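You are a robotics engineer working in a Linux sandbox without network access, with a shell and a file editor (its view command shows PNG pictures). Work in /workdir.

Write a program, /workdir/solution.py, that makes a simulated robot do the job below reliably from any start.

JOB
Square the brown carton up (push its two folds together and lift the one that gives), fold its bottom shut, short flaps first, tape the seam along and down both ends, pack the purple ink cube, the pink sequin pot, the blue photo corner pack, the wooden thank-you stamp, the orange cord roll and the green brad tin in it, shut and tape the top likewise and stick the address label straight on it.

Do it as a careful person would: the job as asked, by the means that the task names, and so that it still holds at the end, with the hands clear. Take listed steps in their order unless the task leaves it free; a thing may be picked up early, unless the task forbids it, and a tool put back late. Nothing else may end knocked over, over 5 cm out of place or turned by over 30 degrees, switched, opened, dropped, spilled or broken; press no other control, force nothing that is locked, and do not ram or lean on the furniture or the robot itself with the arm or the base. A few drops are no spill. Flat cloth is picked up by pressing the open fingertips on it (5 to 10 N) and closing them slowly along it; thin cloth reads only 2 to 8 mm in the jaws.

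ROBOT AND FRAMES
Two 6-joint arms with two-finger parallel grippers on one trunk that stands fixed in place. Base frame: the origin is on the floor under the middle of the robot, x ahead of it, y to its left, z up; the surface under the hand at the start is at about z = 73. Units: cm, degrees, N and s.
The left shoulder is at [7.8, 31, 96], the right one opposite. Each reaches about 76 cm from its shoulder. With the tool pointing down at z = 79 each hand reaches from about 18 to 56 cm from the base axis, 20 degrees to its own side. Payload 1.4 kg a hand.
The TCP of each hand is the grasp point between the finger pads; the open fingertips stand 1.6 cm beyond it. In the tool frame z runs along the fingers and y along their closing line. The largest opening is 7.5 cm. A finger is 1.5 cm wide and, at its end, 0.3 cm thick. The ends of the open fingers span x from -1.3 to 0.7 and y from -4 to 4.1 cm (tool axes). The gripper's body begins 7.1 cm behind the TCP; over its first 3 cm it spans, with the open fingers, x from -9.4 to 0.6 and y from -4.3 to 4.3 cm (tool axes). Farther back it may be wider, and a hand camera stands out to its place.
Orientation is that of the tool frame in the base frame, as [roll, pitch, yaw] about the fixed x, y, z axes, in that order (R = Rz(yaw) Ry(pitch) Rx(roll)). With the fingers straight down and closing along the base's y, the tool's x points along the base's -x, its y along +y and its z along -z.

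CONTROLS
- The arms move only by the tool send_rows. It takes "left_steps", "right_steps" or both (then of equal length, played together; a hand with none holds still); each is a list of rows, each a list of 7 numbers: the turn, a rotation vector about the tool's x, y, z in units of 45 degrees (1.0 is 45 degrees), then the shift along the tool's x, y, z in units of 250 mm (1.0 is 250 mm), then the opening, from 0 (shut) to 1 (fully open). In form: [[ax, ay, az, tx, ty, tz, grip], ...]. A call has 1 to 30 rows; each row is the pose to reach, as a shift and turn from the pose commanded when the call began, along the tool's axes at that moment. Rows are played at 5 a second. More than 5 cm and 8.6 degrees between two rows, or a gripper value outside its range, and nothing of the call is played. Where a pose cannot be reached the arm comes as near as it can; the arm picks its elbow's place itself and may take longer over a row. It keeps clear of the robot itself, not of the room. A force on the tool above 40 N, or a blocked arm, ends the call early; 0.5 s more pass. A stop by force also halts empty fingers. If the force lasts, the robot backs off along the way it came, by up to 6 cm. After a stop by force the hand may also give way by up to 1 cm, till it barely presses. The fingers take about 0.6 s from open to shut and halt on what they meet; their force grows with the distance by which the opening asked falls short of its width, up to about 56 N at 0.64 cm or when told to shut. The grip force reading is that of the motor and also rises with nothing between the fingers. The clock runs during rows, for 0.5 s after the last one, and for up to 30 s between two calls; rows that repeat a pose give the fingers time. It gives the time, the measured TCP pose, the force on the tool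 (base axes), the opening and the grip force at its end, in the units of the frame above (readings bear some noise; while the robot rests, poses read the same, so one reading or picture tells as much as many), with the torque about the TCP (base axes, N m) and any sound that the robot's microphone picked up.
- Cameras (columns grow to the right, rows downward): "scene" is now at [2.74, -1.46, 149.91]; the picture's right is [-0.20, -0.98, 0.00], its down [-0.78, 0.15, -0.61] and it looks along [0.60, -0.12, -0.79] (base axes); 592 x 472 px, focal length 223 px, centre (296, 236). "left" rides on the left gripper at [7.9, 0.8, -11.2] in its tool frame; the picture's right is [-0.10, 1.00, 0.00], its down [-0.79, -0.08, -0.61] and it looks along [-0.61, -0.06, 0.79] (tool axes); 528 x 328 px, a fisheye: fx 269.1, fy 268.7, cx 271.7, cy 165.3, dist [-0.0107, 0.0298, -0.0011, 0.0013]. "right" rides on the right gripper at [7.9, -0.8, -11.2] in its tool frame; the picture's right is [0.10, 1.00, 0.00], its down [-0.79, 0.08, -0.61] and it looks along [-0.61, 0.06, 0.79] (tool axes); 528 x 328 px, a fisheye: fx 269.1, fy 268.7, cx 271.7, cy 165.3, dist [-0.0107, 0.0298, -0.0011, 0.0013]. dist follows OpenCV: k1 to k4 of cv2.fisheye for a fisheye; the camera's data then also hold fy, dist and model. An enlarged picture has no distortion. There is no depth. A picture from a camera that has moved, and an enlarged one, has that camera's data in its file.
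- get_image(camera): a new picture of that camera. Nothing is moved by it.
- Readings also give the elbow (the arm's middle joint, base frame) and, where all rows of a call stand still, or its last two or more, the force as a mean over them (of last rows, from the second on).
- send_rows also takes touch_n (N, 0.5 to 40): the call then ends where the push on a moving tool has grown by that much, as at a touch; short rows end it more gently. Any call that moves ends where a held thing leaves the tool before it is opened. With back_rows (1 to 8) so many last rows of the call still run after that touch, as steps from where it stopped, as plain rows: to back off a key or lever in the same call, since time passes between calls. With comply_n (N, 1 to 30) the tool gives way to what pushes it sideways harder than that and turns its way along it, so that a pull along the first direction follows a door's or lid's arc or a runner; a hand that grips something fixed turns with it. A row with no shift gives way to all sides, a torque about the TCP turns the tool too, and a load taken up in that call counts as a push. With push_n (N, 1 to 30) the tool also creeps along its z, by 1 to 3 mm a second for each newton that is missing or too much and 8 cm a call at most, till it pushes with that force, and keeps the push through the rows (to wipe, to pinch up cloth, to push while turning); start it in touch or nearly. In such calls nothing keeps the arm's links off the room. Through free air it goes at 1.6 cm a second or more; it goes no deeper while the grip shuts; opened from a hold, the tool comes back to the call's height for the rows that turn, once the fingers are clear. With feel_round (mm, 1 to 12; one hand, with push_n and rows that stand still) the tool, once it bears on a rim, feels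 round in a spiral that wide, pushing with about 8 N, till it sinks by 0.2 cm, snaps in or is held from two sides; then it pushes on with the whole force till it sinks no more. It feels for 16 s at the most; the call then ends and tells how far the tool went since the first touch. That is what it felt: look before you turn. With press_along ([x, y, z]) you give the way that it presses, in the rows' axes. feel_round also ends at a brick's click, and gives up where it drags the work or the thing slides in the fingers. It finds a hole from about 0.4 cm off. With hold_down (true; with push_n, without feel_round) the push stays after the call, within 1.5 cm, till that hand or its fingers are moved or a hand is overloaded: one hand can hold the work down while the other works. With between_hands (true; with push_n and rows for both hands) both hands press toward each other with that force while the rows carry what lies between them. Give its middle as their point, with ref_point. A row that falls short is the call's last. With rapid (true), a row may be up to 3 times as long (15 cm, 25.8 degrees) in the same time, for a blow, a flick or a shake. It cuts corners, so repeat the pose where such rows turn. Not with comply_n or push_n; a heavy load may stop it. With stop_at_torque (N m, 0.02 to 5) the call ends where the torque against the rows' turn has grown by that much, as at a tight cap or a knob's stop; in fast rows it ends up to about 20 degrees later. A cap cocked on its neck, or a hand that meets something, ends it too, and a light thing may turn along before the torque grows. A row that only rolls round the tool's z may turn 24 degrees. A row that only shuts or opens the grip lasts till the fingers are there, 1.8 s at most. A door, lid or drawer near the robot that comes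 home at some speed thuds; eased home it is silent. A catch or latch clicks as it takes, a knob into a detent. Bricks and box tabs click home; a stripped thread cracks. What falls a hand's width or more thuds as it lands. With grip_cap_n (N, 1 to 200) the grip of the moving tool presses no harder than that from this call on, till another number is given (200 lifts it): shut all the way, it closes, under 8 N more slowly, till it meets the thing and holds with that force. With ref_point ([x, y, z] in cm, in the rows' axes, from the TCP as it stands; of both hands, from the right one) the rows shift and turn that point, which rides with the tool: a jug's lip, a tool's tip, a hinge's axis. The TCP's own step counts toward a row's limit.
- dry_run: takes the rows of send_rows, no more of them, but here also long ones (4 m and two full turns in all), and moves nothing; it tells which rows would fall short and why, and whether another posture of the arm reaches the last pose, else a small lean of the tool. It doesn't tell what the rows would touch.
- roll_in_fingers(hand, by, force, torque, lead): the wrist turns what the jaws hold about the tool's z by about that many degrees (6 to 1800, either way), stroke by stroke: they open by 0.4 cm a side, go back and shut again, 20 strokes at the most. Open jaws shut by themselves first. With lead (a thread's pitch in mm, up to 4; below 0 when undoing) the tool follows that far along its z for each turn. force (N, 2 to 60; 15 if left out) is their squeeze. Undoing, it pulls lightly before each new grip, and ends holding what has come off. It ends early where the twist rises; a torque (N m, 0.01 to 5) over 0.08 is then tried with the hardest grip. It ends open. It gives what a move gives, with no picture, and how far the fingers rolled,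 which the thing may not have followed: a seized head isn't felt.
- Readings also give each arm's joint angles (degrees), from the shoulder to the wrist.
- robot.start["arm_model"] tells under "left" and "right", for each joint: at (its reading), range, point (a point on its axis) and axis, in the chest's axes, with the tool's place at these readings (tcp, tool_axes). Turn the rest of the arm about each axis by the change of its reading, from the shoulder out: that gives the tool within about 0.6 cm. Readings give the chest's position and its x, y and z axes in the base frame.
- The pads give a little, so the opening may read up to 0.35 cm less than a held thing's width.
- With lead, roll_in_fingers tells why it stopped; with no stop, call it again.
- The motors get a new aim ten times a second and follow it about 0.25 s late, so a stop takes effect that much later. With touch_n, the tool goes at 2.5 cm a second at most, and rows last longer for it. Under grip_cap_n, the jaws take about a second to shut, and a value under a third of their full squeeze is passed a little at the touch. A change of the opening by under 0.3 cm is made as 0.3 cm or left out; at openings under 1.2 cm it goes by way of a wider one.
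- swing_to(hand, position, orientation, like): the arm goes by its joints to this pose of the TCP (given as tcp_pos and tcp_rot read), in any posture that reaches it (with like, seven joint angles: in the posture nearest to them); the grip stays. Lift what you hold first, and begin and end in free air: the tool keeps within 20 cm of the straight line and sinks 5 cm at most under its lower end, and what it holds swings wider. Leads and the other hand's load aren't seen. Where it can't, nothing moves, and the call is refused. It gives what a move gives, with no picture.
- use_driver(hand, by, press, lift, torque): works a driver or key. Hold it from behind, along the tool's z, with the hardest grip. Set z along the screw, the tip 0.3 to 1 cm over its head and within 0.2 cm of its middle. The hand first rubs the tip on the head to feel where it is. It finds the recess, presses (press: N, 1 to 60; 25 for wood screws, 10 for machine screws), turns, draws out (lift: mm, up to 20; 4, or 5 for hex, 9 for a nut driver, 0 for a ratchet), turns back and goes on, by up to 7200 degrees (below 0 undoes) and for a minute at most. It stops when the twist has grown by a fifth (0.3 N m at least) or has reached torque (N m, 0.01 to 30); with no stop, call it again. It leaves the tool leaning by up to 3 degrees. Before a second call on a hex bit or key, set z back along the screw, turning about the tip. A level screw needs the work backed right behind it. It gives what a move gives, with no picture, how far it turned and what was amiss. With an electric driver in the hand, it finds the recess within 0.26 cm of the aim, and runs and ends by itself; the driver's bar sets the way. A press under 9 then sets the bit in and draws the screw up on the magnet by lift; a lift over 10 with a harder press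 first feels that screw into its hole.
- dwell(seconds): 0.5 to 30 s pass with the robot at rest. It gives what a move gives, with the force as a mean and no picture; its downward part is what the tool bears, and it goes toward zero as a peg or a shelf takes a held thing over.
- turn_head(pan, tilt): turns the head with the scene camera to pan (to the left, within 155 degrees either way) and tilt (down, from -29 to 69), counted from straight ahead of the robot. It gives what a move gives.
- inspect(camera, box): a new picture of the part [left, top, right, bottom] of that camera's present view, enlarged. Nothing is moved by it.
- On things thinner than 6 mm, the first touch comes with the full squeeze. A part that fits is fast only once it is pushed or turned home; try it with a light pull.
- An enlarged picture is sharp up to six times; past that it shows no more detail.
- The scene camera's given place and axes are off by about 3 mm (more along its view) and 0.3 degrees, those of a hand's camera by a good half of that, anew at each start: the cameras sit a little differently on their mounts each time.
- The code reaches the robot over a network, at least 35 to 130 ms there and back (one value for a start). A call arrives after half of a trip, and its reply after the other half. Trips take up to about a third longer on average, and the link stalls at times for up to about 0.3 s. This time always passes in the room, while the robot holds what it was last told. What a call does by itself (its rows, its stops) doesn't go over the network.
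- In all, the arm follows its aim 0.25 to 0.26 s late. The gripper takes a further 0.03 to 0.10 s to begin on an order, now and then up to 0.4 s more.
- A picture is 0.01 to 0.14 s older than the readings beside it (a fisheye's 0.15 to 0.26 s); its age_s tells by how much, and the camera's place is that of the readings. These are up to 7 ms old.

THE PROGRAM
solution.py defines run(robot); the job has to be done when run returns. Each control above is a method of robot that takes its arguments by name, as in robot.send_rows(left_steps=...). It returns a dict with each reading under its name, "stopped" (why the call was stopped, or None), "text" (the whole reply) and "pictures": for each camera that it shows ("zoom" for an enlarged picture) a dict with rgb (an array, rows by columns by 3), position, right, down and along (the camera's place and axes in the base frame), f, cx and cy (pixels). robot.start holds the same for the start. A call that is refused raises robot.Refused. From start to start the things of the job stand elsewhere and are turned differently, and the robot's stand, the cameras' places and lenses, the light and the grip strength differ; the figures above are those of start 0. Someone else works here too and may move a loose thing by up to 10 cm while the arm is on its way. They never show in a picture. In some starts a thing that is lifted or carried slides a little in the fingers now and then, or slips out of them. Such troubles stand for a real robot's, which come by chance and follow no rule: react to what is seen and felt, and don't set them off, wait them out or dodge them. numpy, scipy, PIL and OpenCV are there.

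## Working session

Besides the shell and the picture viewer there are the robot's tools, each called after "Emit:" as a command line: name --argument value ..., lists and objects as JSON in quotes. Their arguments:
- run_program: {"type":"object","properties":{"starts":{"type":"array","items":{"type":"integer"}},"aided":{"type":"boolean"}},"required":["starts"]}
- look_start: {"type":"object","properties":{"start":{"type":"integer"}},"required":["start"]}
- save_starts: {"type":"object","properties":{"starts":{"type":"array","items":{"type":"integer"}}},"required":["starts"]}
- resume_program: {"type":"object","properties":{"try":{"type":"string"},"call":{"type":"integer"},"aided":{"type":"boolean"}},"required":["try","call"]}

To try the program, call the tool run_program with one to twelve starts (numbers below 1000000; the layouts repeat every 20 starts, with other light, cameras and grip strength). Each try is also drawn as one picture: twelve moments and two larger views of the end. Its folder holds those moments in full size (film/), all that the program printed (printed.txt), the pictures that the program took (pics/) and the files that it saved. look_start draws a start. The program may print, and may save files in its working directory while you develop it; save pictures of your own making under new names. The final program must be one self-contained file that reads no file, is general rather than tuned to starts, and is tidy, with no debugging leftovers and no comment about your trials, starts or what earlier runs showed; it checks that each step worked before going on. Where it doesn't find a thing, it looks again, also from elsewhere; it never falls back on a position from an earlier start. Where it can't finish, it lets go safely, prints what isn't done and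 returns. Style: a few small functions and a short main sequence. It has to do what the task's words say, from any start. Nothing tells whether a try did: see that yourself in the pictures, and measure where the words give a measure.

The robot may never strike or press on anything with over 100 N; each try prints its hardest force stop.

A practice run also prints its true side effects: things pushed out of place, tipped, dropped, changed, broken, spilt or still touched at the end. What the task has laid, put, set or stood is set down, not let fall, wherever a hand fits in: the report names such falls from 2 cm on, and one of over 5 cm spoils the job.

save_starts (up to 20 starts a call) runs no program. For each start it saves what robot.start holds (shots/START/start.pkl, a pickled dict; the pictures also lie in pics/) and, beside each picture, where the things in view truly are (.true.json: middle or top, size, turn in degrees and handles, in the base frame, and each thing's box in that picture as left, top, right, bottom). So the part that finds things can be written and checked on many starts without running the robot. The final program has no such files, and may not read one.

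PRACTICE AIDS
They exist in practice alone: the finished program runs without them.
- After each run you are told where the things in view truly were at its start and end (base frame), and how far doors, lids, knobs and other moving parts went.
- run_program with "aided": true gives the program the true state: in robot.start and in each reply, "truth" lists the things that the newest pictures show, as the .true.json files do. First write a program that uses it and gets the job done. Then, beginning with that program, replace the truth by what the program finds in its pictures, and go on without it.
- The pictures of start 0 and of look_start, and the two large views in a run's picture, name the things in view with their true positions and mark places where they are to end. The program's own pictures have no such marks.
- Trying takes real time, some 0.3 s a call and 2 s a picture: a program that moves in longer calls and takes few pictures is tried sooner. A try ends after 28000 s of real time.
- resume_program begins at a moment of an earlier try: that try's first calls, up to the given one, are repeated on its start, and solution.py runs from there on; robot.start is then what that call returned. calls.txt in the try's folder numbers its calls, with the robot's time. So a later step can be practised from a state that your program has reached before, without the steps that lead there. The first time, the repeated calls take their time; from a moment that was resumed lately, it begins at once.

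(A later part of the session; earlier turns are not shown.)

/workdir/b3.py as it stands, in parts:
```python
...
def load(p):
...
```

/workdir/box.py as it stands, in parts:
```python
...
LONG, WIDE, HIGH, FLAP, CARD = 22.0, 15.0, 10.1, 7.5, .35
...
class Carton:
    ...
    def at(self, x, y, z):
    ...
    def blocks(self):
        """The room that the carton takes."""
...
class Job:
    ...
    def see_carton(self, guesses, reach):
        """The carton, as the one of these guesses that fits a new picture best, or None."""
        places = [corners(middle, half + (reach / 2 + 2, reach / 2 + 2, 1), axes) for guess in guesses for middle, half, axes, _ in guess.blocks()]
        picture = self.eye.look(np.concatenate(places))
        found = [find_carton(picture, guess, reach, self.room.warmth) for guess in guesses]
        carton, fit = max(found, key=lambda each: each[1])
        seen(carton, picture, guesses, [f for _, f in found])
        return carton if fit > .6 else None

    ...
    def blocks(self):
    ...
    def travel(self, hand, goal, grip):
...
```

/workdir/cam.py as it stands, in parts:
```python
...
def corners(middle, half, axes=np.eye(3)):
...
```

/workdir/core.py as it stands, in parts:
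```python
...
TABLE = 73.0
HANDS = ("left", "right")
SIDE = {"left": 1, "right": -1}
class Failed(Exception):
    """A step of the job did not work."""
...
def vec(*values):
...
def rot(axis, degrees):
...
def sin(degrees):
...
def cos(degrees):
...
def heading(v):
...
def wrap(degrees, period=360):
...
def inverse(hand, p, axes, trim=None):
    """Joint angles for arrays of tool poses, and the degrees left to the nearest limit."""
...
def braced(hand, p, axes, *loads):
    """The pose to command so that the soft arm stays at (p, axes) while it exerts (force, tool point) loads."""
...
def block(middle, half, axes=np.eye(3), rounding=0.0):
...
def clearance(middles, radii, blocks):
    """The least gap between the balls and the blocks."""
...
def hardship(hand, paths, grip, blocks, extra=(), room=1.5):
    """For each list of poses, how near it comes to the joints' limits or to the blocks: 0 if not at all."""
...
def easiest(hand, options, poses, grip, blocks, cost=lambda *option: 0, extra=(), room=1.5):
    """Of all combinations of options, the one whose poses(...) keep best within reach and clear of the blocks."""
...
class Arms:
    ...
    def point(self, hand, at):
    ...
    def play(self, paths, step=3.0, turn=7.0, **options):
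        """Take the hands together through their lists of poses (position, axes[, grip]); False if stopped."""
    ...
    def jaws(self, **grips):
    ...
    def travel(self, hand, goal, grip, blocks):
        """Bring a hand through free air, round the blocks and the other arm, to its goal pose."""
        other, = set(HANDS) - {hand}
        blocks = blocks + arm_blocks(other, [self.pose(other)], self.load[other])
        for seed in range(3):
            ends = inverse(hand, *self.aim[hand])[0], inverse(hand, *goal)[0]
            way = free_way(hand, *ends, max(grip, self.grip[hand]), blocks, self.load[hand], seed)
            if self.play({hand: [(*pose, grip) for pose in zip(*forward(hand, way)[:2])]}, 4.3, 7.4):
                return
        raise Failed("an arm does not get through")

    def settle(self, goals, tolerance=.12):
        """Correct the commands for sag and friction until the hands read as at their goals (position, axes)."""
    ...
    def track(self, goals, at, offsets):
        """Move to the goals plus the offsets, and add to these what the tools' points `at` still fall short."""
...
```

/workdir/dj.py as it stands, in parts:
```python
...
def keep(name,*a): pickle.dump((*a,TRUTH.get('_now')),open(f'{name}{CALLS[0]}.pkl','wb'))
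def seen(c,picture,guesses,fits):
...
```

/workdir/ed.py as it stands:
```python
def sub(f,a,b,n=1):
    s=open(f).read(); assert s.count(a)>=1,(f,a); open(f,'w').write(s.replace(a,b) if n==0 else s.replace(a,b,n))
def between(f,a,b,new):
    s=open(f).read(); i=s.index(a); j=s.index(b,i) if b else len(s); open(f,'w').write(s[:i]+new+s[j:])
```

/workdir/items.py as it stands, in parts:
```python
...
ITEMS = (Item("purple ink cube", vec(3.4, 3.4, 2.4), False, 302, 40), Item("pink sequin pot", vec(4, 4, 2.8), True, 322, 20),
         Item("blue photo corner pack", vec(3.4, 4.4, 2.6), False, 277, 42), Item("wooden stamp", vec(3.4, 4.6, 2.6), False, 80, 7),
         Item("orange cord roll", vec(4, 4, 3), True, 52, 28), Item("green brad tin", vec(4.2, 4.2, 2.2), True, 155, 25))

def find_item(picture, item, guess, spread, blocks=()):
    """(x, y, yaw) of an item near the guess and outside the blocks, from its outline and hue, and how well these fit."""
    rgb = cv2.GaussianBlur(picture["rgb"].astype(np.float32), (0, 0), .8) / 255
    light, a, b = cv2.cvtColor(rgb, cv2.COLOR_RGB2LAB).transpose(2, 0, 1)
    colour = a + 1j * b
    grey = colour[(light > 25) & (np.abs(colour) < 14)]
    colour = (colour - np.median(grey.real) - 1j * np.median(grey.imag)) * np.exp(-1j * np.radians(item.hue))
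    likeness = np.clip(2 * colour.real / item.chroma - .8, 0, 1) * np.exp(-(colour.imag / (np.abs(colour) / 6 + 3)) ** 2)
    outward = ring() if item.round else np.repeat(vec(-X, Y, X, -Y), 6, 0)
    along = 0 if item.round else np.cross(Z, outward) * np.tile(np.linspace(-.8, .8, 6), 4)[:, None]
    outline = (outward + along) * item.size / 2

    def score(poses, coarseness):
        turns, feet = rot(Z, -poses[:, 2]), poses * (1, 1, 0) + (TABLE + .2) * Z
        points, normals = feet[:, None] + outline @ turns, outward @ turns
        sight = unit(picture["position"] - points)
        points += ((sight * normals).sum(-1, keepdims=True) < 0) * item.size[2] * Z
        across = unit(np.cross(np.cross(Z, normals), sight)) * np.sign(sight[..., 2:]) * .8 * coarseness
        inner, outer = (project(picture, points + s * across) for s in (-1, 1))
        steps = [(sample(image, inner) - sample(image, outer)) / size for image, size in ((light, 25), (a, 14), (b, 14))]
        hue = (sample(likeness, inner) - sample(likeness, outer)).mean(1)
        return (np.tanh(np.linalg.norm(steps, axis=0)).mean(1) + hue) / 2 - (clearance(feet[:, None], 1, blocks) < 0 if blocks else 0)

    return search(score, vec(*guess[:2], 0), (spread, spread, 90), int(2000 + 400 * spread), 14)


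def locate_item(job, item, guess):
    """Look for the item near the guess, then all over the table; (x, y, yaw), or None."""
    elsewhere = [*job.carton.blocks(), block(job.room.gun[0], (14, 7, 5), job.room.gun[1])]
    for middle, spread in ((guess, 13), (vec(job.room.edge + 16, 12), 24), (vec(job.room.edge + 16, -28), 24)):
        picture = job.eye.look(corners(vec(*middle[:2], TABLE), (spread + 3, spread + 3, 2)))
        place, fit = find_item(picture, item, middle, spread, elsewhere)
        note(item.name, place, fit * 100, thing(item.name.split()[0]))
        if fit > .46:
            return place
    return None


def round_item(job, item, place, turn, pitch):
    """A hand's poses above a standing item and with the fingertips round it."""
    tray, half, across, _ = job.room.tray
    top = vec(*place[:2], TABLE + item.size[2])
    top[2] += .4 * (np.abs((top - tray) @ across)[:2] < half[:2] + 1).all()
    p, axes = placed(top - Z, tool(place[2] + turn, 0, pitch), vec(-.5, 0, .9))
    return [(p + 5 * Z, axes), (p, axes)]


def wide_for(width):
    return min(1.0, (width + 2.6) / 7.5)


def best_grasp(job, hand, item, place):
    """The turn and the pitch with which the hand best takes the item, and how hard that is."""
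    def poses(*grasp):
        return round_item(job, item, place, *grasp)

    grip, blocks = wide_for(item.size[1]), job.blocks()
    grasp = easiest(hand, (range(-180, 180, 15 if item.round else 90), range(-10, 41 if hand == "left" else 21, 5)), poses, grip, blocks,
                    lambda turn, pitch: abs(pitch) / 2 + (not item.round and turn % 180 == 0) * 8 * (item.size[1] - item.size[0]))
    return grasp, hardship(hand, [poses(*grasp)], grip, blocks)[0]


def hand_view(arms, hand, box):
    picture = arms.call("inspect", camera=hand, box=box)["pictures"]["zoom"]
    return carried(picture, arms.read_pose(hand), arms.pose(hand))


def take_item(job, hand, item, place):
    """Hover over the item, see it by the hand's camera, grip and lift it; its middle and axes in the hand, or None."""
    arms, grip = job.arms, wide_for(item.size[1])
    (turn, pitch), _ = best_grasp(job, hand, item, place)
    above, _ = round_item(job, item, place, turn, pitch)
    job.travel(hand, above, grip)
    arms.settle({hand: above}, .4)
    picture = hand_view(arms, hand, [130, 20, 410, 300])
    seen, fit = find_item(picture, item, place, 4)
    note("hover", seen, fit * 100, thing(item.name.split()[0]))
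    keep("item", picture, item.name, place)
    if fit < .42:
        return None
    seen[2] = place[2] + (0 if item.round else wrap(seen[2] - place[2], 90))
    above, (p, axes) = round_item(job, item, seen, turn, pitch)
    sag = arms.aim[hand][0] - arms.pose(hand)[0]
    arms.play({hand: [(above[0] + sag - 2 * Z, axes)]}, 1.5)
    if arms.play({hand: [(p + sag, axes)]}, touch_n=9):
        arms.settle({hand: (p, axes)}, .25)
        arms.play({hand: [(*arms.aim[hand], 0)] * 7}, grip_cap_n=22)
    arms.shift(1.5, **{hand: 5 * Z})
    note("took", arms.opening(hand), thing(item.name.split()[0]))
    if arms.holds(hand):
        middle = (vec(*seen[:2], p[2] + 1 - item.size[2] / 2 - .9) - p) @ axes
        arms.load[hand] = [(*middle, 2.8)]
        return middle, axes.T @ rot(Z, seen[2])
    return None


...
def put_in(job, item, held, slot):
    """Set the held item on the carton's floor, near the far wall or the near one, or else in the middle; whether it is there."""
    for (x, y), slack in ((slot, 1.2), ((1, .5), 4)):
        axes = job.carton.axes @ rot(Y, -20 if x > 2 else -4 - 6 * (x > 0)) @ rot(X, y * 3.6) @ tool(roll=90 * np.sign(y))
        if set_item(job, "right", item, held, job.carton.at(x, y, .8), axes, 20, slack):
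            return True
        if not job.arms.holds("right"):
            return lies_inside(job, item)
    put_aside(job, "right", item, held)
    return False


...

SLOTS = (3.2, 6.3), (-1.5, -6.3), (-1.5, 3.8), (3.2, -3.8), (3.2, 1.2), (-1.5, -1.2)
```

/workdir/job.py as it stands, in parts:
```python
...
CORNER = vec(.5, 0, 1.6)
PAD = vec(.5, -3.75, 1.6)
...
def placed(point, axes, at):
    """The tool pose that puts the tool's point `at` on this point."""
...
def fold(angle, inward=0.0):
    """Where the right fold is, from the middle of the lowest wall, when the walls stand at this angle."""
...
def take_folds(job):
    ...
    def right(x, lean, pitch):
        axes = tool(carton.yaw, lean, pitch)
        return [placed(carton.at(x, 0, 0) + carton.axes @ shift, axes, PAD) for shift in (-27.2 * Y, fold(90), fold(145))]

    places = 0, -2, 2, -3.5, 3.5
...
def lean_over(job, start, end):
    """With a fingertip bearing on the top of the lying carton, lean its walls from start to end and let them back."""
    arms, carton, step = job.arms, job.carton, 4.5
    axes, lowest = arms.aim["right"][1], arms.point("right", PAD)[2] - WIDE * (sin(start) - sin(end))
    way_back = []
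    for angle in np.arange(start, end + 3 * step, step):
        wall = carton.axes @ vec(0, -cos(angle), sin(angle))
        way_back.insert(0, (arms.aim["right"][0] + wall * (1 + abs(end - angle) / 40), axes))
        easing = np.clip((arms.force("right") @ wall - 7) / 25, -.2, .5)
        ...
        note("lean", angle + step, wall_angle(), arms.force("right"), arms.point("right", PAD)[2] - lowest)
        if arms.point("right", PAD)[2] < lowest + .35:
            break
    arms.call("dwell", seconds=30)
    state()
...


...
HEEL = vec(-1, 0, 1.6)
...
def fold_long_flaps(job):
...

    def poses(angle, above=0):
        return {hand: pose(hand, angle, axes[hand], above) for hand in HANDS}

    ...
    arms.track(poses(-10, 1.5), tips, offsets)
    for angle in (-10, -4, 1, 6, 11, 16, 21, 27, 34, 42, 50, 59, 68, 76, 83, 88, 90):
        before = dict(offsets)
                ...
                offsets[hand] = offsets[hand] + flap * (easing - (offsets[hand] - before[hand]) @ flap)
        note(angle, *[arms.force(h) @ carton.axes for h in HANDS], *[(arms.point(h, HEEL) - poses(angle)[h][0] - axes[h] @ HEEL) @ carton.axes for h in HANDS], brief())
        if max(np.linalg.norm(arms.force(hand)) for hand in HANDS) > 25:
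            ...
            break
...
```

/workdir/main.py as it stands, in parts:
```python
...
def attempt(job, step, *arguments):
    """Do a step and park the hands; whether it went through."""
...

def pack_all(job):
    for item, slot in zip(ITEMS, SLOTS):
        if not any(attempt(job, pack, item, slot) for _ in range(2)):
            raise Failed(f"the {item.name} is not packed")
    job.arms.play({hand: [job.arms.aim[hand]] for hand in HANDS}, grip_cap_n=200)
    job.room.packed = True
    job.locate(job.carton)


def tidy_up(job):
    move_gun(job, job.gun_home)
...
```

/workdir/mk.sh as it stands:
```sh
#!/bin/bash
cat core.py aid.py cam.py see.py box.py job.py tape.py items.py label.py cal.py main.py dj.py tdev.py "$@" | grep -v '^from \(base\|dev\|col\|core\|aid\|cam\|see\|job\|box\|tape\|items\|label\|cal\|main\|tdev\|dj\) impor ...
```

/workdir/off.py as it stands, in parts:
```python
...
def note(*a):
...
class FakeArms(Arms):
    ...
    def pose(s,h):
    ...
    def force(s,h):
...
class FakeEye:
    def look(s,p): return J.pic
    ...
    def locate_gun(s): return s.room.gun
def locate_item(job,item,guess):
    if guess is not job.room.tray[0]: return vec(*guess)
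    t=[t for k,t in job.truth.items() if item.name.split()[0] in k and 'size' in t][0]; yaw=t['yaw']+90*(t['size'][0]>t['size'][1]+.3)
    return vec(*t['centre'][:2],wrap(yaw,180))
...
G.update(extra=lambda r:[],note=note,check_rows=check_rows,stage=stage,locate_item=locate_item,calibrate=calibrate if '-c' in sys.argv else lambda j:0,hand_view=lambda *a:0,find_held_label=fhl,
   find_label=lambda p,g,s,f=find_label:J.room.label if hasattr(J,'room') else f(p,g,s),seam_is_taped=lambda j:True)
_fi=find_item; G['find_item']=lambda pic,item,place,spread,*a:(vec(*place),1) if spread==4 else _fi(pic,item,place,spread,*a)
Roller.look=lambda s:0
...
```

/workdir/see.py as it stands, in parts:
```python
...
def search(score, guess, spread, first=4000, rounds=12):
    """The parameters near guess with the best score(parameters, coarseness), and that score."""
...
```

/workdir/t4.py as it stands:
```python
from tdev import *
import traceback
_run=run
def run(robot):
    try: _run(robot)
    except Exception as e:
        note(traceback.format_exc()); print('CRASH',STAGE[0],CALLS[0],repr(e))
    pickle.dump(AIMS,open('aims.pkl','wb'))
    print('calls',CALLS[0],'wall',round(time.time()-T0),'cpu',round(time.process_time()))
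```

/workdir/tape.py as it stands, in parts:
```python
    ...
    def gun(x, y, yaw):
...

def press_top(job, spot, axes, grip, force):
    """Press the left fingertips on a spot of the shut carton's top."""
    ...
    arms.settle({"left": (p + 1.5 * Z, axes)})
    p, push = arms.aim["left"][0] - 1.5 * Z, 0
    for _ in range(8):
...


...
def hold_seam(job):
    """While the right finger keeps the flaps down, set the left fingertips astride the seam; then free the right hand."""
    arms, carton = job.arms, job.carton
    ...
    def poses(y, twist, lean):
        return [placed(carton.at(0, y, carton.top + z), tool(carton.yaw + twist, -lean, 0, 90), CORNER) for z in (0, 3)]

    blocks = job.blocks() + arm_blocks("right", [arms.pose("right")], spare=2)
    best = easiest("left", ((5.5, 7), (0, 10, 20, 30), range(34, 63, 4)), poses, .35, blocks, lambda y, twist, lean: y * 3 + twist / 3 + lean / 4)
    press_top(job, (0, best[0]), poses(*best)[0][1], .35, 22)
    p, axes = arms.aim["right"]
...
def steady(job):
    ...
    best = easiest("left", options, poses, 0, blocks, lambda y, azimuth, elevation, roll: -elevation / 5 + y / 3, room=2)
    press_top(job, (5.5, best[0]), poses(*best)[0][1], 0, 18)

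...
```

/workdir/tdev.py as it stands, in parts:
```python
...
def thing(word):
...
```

```bash
cd /workdir && python3 - <<'E'
from ed import *
sub('box.py','return carton if fit > .6 else None','return carton if fit > .52 else None')
sub('core.py','''        other, = set(HANDS) - {hand}
''','''        other, = set(HANDS) - {hand}
        if inverse(hand, *goal)[1] < -4:
            raise Failed(f"the {hand} hand does not reach there")
''')
sub('job.py','if arms.point("right", PAD)[2] < lowest + .35:','if arms.point("right", PAD)[2] < lowest + .35 or angle > 115 and np.linalg.norm(arms.force("right")) > 12:')
between('job.py','    for angle in (-10, -4, 1, 6, 11, 16','        note(angle, *[arms.force(h) @ carton.axes','''    for angle in (-10, -4, 1, 6, 11, 16, 21, 27, 34, 41, 47, 53, 60, 68, 76, 83, 88, 90):
        before = dict(offsets)
        arms.track(poses(angle), tips, offsets)
        for hand in HANDS:
            if angle > (55 if hand == "left" else 0):
                x, _, z = (arms.point(hand, HEEL) - carton.at(0, 0, carton.top)) @ carton.axes
                reached = min(angle, max(40, heading(vec(z, (WIDE + CARD) / 2 - SIDE[hand] * x))))
                flap = carton.axes @ vec(-SIDE[hand] * sin(reached), 0, cos(reached))
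                excess = arms.force(hand) @ flap - np.interp(angle, (0, 10, 25, 60, 90), (5, 11, 11, 4, 2))
                outward = (offsets[hand] - before[hand]) @ flap
                offsets[hand] = offsets[hand] + flap * (min(max(outward, excess / 14), .5) - outward)
''')
sub('job.py','return {hand: pose(hand, angle, axes[hand], above) for hand in HANDS}','''lead = np.interp(angle, (15, 35, 70, 90), (0, 4, 4, 0))
        return {hand: pose(hand, angle + lead * (hand == "right"), axes[hand], above) for hand in HANDS}''')
between('tape.py','def press_top(','    p, push = ','''def press_top(job, spot, axes, force, grips=(0, 0)):
    """Come down on a spot of the carton's top with the first grip, and press the left fingertips on it with the second."""
    arms, carton = job.arms, job.carton
    p, _ = placed(carton.at(*spot, carton.top), axes, CORNER)
    job.travel("left", (p + (3 + 5 * grips[0]) * Z, axes), grips[0])
    arms.play({"left": [(p + 1.5 * Z, axes)]}, 1.5)
    arms.settle({"left": (p + 1.5 * Z, axes)})
    arms.jaws(left=grips[1])
''')
sub('tape.py','CORNER) for z in (0, 3)]','CORNER) for z in (0, 3, 7)]')
sub('tape.py','poses, .35, blocks, lambda y, twist, lean','poses, .6, blocks, lambda y, twist, lean')
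sub('tape.py','poses(*best)[0][1], .35, 22)','poses(*best)[0][1], 22, (.75, .35))')
sub('tape.py','poses(*best)[0][1], 0, 18)','poses(*best)[0][1], 18)')
sub('tape.py','"""While the right finger keeps the flaps down,','"""While the right finger keeps its flap down,')
# items
sub('items.py','''def find_item(picture, item, guess, spread, blocks=()):''','''def find_item(picture, item, guess, spread, blocks=(), turn=90):''')
sub('items.py','return search(score, vec(*guess[:2], 0), (spread, spread, 90), int(2000 + 400 * spread), 14)','return search(score, vec(*guess[:2], guess[2] if turn < 90 else 0), (spread, spread, turn), int(2000 + 400 * spread), 14)')
between('items.py','def locate_item(','def round_item','''def locate_item(job, item, guess):
    """Look for the item near the guess, then all over the table: its (x, y, yaw), or None; note what stands round it."""
    elsewhere, found = [*job.carton.blocks(), block(job.room.gun[0], (14, 7, 5), job.room.gun[1])], []
    for middle, spread in ((guess, 13), (vec(job.room.edge + 16, 12), 24), (vec(job.room.edge + 16, -28), 24)):
        picture = job.eye.look(corners(vec(*middle[:2], TABLE), (spread + 5, spread + 5, 2)))
        found.append((*find_item(picture, item, middle, spread, elsewhere), picture))
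        note(item.name, found[-1][0], found[-1][1] * 100, thing(item.name.split()[0]))
        if found[-1][1] > .46:
            break
    place, fit, picture = max(found, key=lambda each: each[1])
    keep("head", picture, item.name, guess)
    elsewhere.append(block(vec(*place[:2], TABLE), (1, 1, 1)))
    others = [(other, *find_item(picture, other, place, 7, elsewhere)) for other in ITEMS[ITEMS.index(item) + 1:]]
    job.neighbours = [block((x, y, TABLE), other.size * (.48, .48, 1) + .4 * Z, rot(Z, yaw)) for other, (x, y, yaw), seen in others if seen > .38]
    return place if fit > .36 else None


''')
between('items.py','def wide_for(','def hand_view','''def best_grasp(job, hand, item, place):
    """The turn, the pitch and the opening with which the hand best takes the item, and how hard that is."""
    def poses(turn, pitch, _):
        return round_item(job, item, place, turn, pitch)

    def opening(turn, slack):
        return item.size[int(turn % 180 == 0)] + slack

    def cost(turn, pitch, slack):
        p, axes = poses(turn, pitch, slack)[1]
        fingers = [(x, s * (opening(turn, slack) / 2 + .4), z) for s in (1, -1) for x, z in ((.2, 1.2), (-.7, 1.2), (.2, -.5), (-1.6, -.5))]
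        gap = clearance(p + np.array(fingers) @ axes.T, .4, job.neighbours) if job.neighbours else 1
        return abs(pitch) / 2 + 8 * opening(turn, 0) - 5 * slack + 25 * max(0, .8 - gap)

    options = range(-180, 180, 15 if item.round else 90), range(-10, 41 if hand == "left" else 21, 5), (2.6, 1.6)
    turn, pitch, slack = easiest(hand, options, poses, .9, job.blocks(), cost)
    return (turn, pitch, opening(turn, slack) / 7.5), hardship(hand, [poses(turn, pitch, slack)], .9, job.blocks())[0]


''')
sub('items.py','''    arms, grip = job.arms, wide_for(item.size[1])
    (turn, pitch), _ = best_grasp(job, hand, item, place)''','''    arms, (turn, pitch, grip) = job.arms, best_grasp(job, hand, item, place)[0]''')
sub('items.py','seen, fit = find_item(picture, item, place, 4)','seen, fit = find_item(picture, item, place, 1.5, turn=12)')
sub('items.py','''    if fit < .42:
        return None
    seen[2] = place[2] + (0 if item.round else wrap(seen[2] - place[2], 90))
''','''    if fit < .3:
        return None
    seen[2] = place[2] if item.round else seen[2]
''')
sub('off.py',"def locate_item(job,item,guess):\n","def locate_item(job,item,guess):\n    job.neighbours=[]\n")
sub('off.py',"lambda pic,item,place,spread,*a:(vec(*place),1) if spread==4","lambda pic,item,place,spread,*a,**k:(vec(*place),1) if spread==1.5")
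E
./mk.sh t4.py; cat > b4.py <<'E'
from b1 import *
from multiprocessing import Pool
def one(f):
    pic,name,place,T=pickle.load(open(f,'rb')); item=[i for i in ITEMS if i.name==name][0]
    t=[t for k,t in T.items() if name.split()[0] in k and 'size' in t]
    s,fit=find_item(pic,item,place,1.5,turn=12)
    wrong=[find_item(pic,item,place+d*vec(cos(a),sin(a),0),1.5,turn=12)[1] for d in (3.5,6) for a in (0,90,180,270)]
    return f'{f[5:]} {name[:6]} {fit:.2f} {s-place} {t and (s[:2]-t[0]["centre"][:2])} wrong {np.array(wrong)}'
with Pool(2) as p:
    for o in p.imap(one,sorted(glob.glob('runs/*/item*.pkl'))[:26]): print(o)
E
OMP_NUM_THREADS=1 python3 b4.py
```

```text
multiprocessing.pool.RemoteTraceback: 
"""
Traceback (most recent call last):
  File "/workdir/b4.py", line 4, in one
    pic,name,place,T=pickle.load(open(f,'rb')); item=[i for i in ITEMS if i.name==name][0]
    ^^^^^^^^^^^^^^^^
ValueError: too many values to unpack (expected 4)
"""

The above exception was the direct cause of the following exception:

Traceback (most recent call last):
  File "/workdir/b4.py", line 10, in <module>
    for o in p.imap(one,sorted(glob.glob('runs/*/item*.pkl'))[:26]): print(o)
             ~~~~~~^^^^^^^^^^^^^^^^^^^^^^^^^^^^^^^^^^^^^^^^^^^^^^^^
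ValueError: too many values to unpack (expected 4)
```

```bash
cd /workdir && sed -i "s#sorted(glob.glob('runs/\*/item\*.pkl'))\[:26\]#sorted(glob.glob('runs/091*/item*.pkl')+glob.glob('runs/100*/item*.pkl'))[:18]#; s#pic,name,place,T=pickle.load(open(f,'rb'));#D=pickle.load(open(f,'rb')); pic,name,place,T=*D[:3],D[-1];#" b4.py; OMP_NUM_THREADS=1 python3 b4.py
```

```text
multiprocessing.pool.RemoteTraceback: 
"""
Traceback (most recent call last):
  File "/workdir/b4.py", line 5, in one
    t=[t for k,t in T.items() if name.split()[0] in k and 'size' in t]
                    ^^^^^^^
AttributeError: 'numpy.ndarray' object has no attribute 'items'. Did you mean: 'item'?
"""

The above exception was the direct cause of the following exception:

Traceback (most recent call last):
  File "/workdir/b4.py", line 10, in <module>
    for o in p.imap(one,sorted(glob.glob('runs/091*/item*.pkl')+glob.glob('runs/100*/item*.pkl'))[:18]): print(o)
             ~~~~~~^^^^^^^^^^^^^^^^^^^^^^^^^^^^^^^^^^^^^^^^^^^^^^^^^^^^^^^^^^^^^^^^^^^^^^^^^^^^^^^^^^^^
AttributeError: 'numpy.ndarray' object has no attribute 'items'
```

```bash
cd /workdir && sed -i "s#\*D\[:3\],D\[-1\];#*D[:3],[d for d in D[1:] if isinstance(d,dict)][0];#" b4.py; OMP_NUM_THREADS=1 python3 b4.py 2>&1 | tail -20
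```

```text
"""
Traceback (most recent call last):
  File "/workdir/b4.py", line 4, in one
    D=pickle.load(open(f,'rb')); pic,name,place,T=*D[:3],[d for d in D[1:] if isinstance(d,dict)][0]; item=[i for i in ITEMS if i.name==name][0]
                                                         ~~~~~~~~~~~~~~~~~~~~~~~~~~~~~~~~~~~~~~~~^^^
IndexError: list index out of range
"""

The above exception was the direct cause of the following exception:

Traceback (most recent call last):
  File "/workdir/b4.py", line 10, in <module>
    for o in p.imap(one,sorted(glob.glob('runs/091*/item*.pkl')+glob.glob('runs/100*/item*.pkl'))[:18]): print(o)
             ~~~~~~^^^^^^^^^^^^^^^^^^^^^^^^^^^^^^^^^^^^^^^^^^^^^^^^^^^^^^^^^^^^^^^^^^^^^^^^^^^^^^^^^^^^
IndexError: list index out of range
```

```bash
cd /workdir && cat > b4.py <<'E'
from b1 import *
from multiprocessing import Pool
def one(f):
    D=pickle.load(open(f,'rb')); pic,name,place=D[:3]; item=[i for i in ITEMS if i.name==name][0]; place=vec(*place[:3])
    s,fit=find_item(pic,item,place,1.5,turn=12)
    wrong=[find_item(pic,item,place+d*vec(cos(a),sin(a),0),1.5,turn=12)[1] for d in (3.5,6) for a in (0,90,180,270)]
    return f'{f[5:]} {name[:6]} {fit:.2f} {s-place} wrong {np.array(wrong)}'
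with Pool(2) as p:
    for o in p.imap(one,sorted(glob.glob('runs/091*/item*.pkl')+glob.glob('runs/100*/item*.pkl'))[:17]): print(o)
E
OMP_NUM_THREADS=1 python3 b4.py 2>&1 | tail -20
```

```text
091_start1/item261.pkl purple 0.48 [ 0.64 -1.83 -1.3 ] wrong [0.21 0.18 0.33 0.49 0.25 0.09 0.25 0.39]
091_start1/item276.pkl purple 0.81 [-0.23 -1.03 -2.41] wrong [0.36 0.32 0.5  0.6  0.23 0.33 0.17 0.17]
091_start1/item293.pkl pink s 0.81 [  0.38  -0.49 -15.46] wrong [0.26 0.27 0.21 0.39 0.49 0.1  0.25 0.44]
091_start1/item310.pkl pink s 0.78 [-0.09  0.56  9.21] wrong [0.31 0.35 0.33 0.24 0.23 0.32 0.19 0.18]
091_start1/item328.pkl blue p 0.76 [ 0.48  0.11 -2.13] wrong [0.38 0.45 0.48 0.56 0.33 0.34 0.27 0.29]
091_start1/item343.pkl wooden 0.88 [ 0.66 -0.46 -1.55] wrong [0.35 0.41 0.18 0.45 0.1  0.11 0.15 0.44]
091_start1/item357.pkl wooden 0.75 [-0.03 -0.27 -8.25] wrong [0.41 0.43 0.24 0.51 0.24 0.21 0.54 0.29]
091_start1/item373.pkl orange 0.98 [  0.6   -0.43 -10.54] wrong [0.36 0.23 0.16 0.38 0.13 0.05 0.23 0.49]
091_start1/item389.pkl orange 0.97 [-0.27  0.28 -8.04] wrong [0.28 0.35 0.35 0.28 0.25 0.24 0.22 0.17]
091_start1/item405.pkl green  0.77 [ 0.27  0.68 12.91] wrong [0.53 0.48 0.35 0.33 0.36 0.35 0.26 0.24]
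100_start9/item443.pkl purple 0.71 [-0.82 -1.22 -0.5 ] wrong [0.27 0.34 0.46 0.5  0.37 0.17 0.33 0.38]
100_start9/item460.pkl purple 0.82 [ 0.22 -0.24 -0.28] wrong [0.45 0.49 0.37 0.5  0.27 0.34 0.21 0.15]
100_start9/item476.pkl pink s 0.42 [0.17 0.48 3.82] wrong [0.25 0.32 0.31 0.43 0.48 0.37 0.18 0.43]
100_start9/item483.pkl pink s 0.51 [  0.54   0.04 -14.28] wrong [0.32 0.25 0.35 0.39 0.36 0.34 0.28 0.47]
100_start9/item499.pkl blue p 0.45 [0.16 0.11 1.5 ] wrong [0.39 0.31 0.29 0.32 0.43 0.22 0.29 0.35]
100_start9/item506.pkl blue p 0.45 [0.21 0.2  0.89] wrong [0.38 0.32 0.28 0.39 0.4  0.21 0.29 0.32]
100_start9/item513.pkl blue p 0.45 [0.19 0.18 1.34] wrong [0.36 0.31 0.26 0.36 0.41 0.21 0.28 0.32]
```

```bash
cd /workdir && python3 - <<'E'
from ed import *
sub('items.py','spread, blocks=(), turn=90):','spread, blocks=(), known=False):')
sub('items.py','''        return (np.tanh(np.linalg.norm(steps, axis=0)).mean(1) + hue) / 2 - (clearance(feet[:, None], 1, blocks) < 0 if blocks else 0)

    return search(score, vec(*guess[:2], guess[2] if turn < 90 else 0), (spread, spread, turn), int(2000 + 400 * spread), 14)''','''        odd = known * .03 * np.linalg.norm(poses[:, :2] - guess[:2], axis=1) + (clearance(feet[:, None], 1, blocks) < 0 if blocks else 0)
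        return (np.tanh(np.linalg.norm(steps, axis=0)).mean(1) + hue) / 2 - odd

    return search(score, vec(*guess[:2], guess[2] if known else 0), (spread, spread, 10 if known else 90), int(2000 + 400 * spread), 14)''')
sub('items.py','find_item(picture, item, place, 1.5, turn=12)','find_item(picture, item, place, 4, known=True)')
sub('items.py','if fit < .3:','if fit < .34:')
sub('off.py','if spread==1.5','if spread==4')
sub('b4.py','place,1.5,turn=12)','place,4,known=True)')
sub('b4.py',"[find_item(pic,item,place+d*vec(cos(a),sin(a),0),1.5,turn=12)[1] for d in (3.5,6) for a in (0,90,180,270)]","[(lambda r:r[1]*(1 if np.linalg.norm((r[0]-s)[:2])<.7 else -1))(find_item(pic,item,place+d*vec(cos(a),sin(a),0),4,known=True)) for d in (3.5,7) for a in (0,90,180,270)]")
E
./mk.sh t4.py; OMP_NUM_THREADS=1 python3 b4.py 2>&1 | tail -17; python3 off.py 0 5 17 | grep -v "fold_.*hands\|steady\|release hands"
```

```text
091_start1/item261.pkl purple 0.42 [ 0.64 -1.83 -1.13] wrong [ 0.38  0.33  0.35  0.43 -0.27 -0.06 -0.2  -0.48]
091_start1/item276.pkl purple 0.70 [-0.33 -1.03 -2.43] wrong [ 0.62  0.58  0.61  0.65 -0.25 -0.33 -0.37 -0.36]
091_start1/item293.pkl pink s 0.79 [ 0.38 -0.49 -1.08] wrong [ 0.72  0.69  0.69  0.71 -0.43 -0.08 -0.18 -0.41]
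091_start1/item310.pkl pink s 0.77 [-0.09  0.57 -5.94] wrong [ 0.68  0.7   0.69  0.66 -0.19 -0.37 -0.24 -0.15]
091_start1/item328.pkl blue p 0.75 [ 0.48  0.13 -2.2 ] wrong [ 0.67  0.66  0.64  0.65 -0.34 -0.23  0.01 -0.22]
091_start1/item343.pkl wooden 0.86 [ 0.66 -0.45 -1.88] wrong [ 0.8   0.76  0.76  0.79 -0.17 -0.25 -0.11 -0.42]
091_start1/item357.pkl wooden 0.75 [-0.05 -0.27 -8.18] wrong [ 0.65  0.58  0.62  0.65 -0.23 -0.21 -0.52 -0.35]
091_start1/item373.pkl orange 0.96 [ 0.6  -0.43  4.08] wrong [ 0.9   0.86  0.86  0.89 -0.13 -0.07 -0.2  -0.46]
091_start1/item389.pkl orange 0.96 [-0.27  0.29  8.72] wrong [ 0.86  0.88  0.88  0.86 -0.2  -0.22 -0.21 -0.15]
091_start1/item405.pkl green  0.71 [0.23 0.69 6.03] wrong [ 0.67  0.64  0.64  0.64 -0.23 -0.28 -0.21 -0.22]
100_start9/item443.pkl purple 0.66 [-0.81 -1.22  0.35] wrong [ 0.57  0.56  0.62  0.64 -0.33 -0.12 -0.31 -0.33]
100_start9/item460.pkl purple 0.81 [ 0.22 -0.24  0.03] wrong [ 0.72  0.71  0.7   0.72 -0.29 -0.31 -0.25 -0.37]
100_start9/item476.pkl pink s 0.41 [ 0.16  0.4  -8.93] wrong [ 0.32  0.33  0.31 -0.4  -0.43 -0.35 -0.18 -0.42]
100_start9/item483.pkl pink s 0.48 [  0.51  -0.02 -13.  ] wrong [ 0.42  0.4   0.39  0.4  -0.33 -0.29 -0.24 -0.44]
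100_start9/item499.pkl blue p 0.45 [0.16 0.11 1.41] wrong [ 0.35  0.35  0.34 -0.36 -0.33 -0.14 -0.2  -0.16]
100_start9/item506.pkl blue p 0.44 [0.21 0.2  1.07] wrong [ 0.35  0.35  0.34 -0.31 -0.39 -0.15 -0.2  -0.18]
100_start9/item513.pkl blue p 0.44 [0.19 0.18 1.34] wrong [ 0.35  0.35  0.34 -0.35 -0.36 -0.14 -0.19 -0.24]
== layout 0 edge 37.05 flat [ 56.02 -20.12] 5 fit 0.86
   5square_up/make_room: easiest l (16.0, 50.0, 0.0) m8 g0.1
   9slide/slide: easiest l (40.0, 6.0) m3 g12.0
   5square_up/touch_down l room 0.2 [53. -8. 74.] 0
   5square_up/make_room l room 0.2 [53. -8. 74.] 0
   29hold/press_top arms 4.4 [ 47. -11.  89.] [ 47. -22.  85.]
== layout 5 edge 26.55 flat [ 51.04 -16.5 ] 2 fit 0.85
   13tape/tape_seam gun 1.5 [40. -4. 88.] [ 27.   1. 104.]
   13tape/release gun 1.7 [40. -4. 88.] [ 27.   1. 113.]
   31tape/tape_seam gun 1.6 [40. -5. 82.] [27.  1. 97.]
   31tape/release gun 1.6 [40. -5. 82.] [ 27.   1. 106.]
== layout 17 edge 20.05 flat [ 35.1  -25.02] -16 fit 0.79
   21pack/best_grasp: easiest l (90.0, -10.0, 2.6) m3 g0.1
   5square_up/meet_folds r room 0.3 [ 31. -47.  77.] 1
   5square_up/pop_open r room -1.2 [ 30. -41.  81.] 1
   13tape/tape_seam gun 1.5 [40. -4. 88.] [ 27.   1. 104.]
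   13tape/release gun 1.7 [40. -4. 88.] [ 27.   1. 113.]
   31tape/tape_seam gun 1.6 [40. -5. 82.] [27.  1. 97.]
   31tape/release gun 1.6 [40. -5. 82.] [ 27.   1. 106.]
```

```bash
cd /workdir && python3 - <<'E'
from ed import *
sub('job.py','''        return [placed(carton.at(x, 0, 0) + carton.axes @ shift, axes, PAD) for shift in (-27.2 * Y, fold(90), fold(145))]
''','''        poses = [placed(carton.at(x, 0, 0) + carton.axes @ shift, axes, PAD) for shift in (-27.2 * Y, fold(14), fold(90), fold(145))]
        return poses + [braced("right", *poses[1], (19 * carton.axes @ Y, PAD))]
''')
between('main.py','def pack_all(','    job.arms.play({hand: [job.arms.aim','''def pack_all(job):
    items = ITEMS
    for slots in (SLOTS, [MIDDLE_SLOT] * 6):
        for item, slot in zip(items, slots):
            if not any(attempt(job, pack, item, slot) for _ in range(2)):
                raise Failed(f"the {item.name} is not packed")
        items = left_behind(job)
    if items:
        raise Failed(f"the {items[0].name} is not packed")
''')
sub('items.py','((slot, 1.2), ((1, .5), 4))','((slot, 1.2), (MIDDLE_SLOT, 4))')
sub('items.py','''

SLOTS = (3.2, 6.3), (-1.5, -6.3), (-1.5, 3.8), (3.2, -3.8), (3.2, 1.2), (-1.5, -1.2)
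''','''

def left_behind(job):
    """The items that are still seen on the tray or round it."""
    picture = job.eye.look(corners(job.room.tray[0], (22, 25, 2)))
    fits = [find_item(picture, item, job.room.tray[0], 19, job.carton.blocks())[1] for item in ITEMS]
    note("left behind", np.array(fits) * 100)
    return [item for item, fit in zip(ITEMS, fits) if fit > .55]
''')
sub('items.py','''

def find_item(''','''
SLOTS, MIDDLE_SLOT = ((3.2, 6.3), (-1.5, -6.3), (-1.5, 3.8), (3.2, -3.8), (3.2, 1.2), (-1.5, -1.2)), (1, .5)


def find_item(''')
sub('off.py',"seam_is_taped=lambda j:True)","seam_is_taped=lambda j:True,left_behind=lambda j:[])")
E
sed -i 's/^\(Item("orange.*\)$/\1/' items.py; sed -n 1,16p items.py; ./mk.sh t4.py; python3 off.py 16 17 6 | grep -v "fold_.*hands\|steady\|release hands\|gun 1"
```

```text
from tape import *


# ---------------------------------------------------------------- packing

Item = collections.namedtuple("Item", "name size round hue chroma")
ITEMS = (Item("purple ink cube", vec(3.4, 3.4, 2.4), False, 302, 40), Item("pink sequin pot", vec(4, 4, 2.8), True, 322, 20),
         Item("blue photo corner pack", vec(3.4, 4.4, 2.6), False, 277, 42), Item("wooden stamp", vec(3.4, 4.6, 2.6), False, 80, 7),
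         Item("orange cord roll", vec(4, 4, 3), True, 52, 28), Item("green brad tin", vec(4.2, 4.2, 2.2), True, 155, 25))

SLOTS, MIDDLE_SLOT = ((3.2, 6.3), (-1.5, -6.3), (-1.5, 3.8), (3.2, -3.8), (3.2, 1.2), (-1.5, -1.2)), (1, .5)


def find_item(picture, item, guess, spread, blocks=(), known=False):
    """(x, y, yaw) of an item near the guess and outside the blocks, from its outline and hue, and how well these fit."""
    rgb = cv2.GaussianBlur(picture["rgb"].astype(np.float32), (0, 0), .8) / 255
== layout 16 edge 20.05 flat [ 33.1  -10.14] 6 fit 0.87
   21pack/best_grasp: easiest l (-90.0, 0.0, 2.6) m42 g-0.9
   22pack/best_grasp: easiest l (-150.0, -10.0, 2.6) m40 g0.4
   23pack/best_grasp: easiest l (150.0, -10.0, 2.6) m24 g0.5
   21pack/take_item l room -0.5 [22. 12. 81.] 1
   33tidy_up/lay_gun r room -0.4 [ 30. -45.  80.] 1
   33tidy_up/park r room 0.0 [ 29. -45.  81.] 1
== layout 17 edge 20.05 flat [ 35.1  -25.02] -16 fit 0.79
   21pack/best_grasp: easiest l (90.0, -10.0, 2.6) m3 g0.1
   5square_up/pop_open r room 0.3 [ 31. -42.  81.] 1
== layout 6 edge 19.8 flat [ 35.55 -14.54] 12 fit 0.81
```

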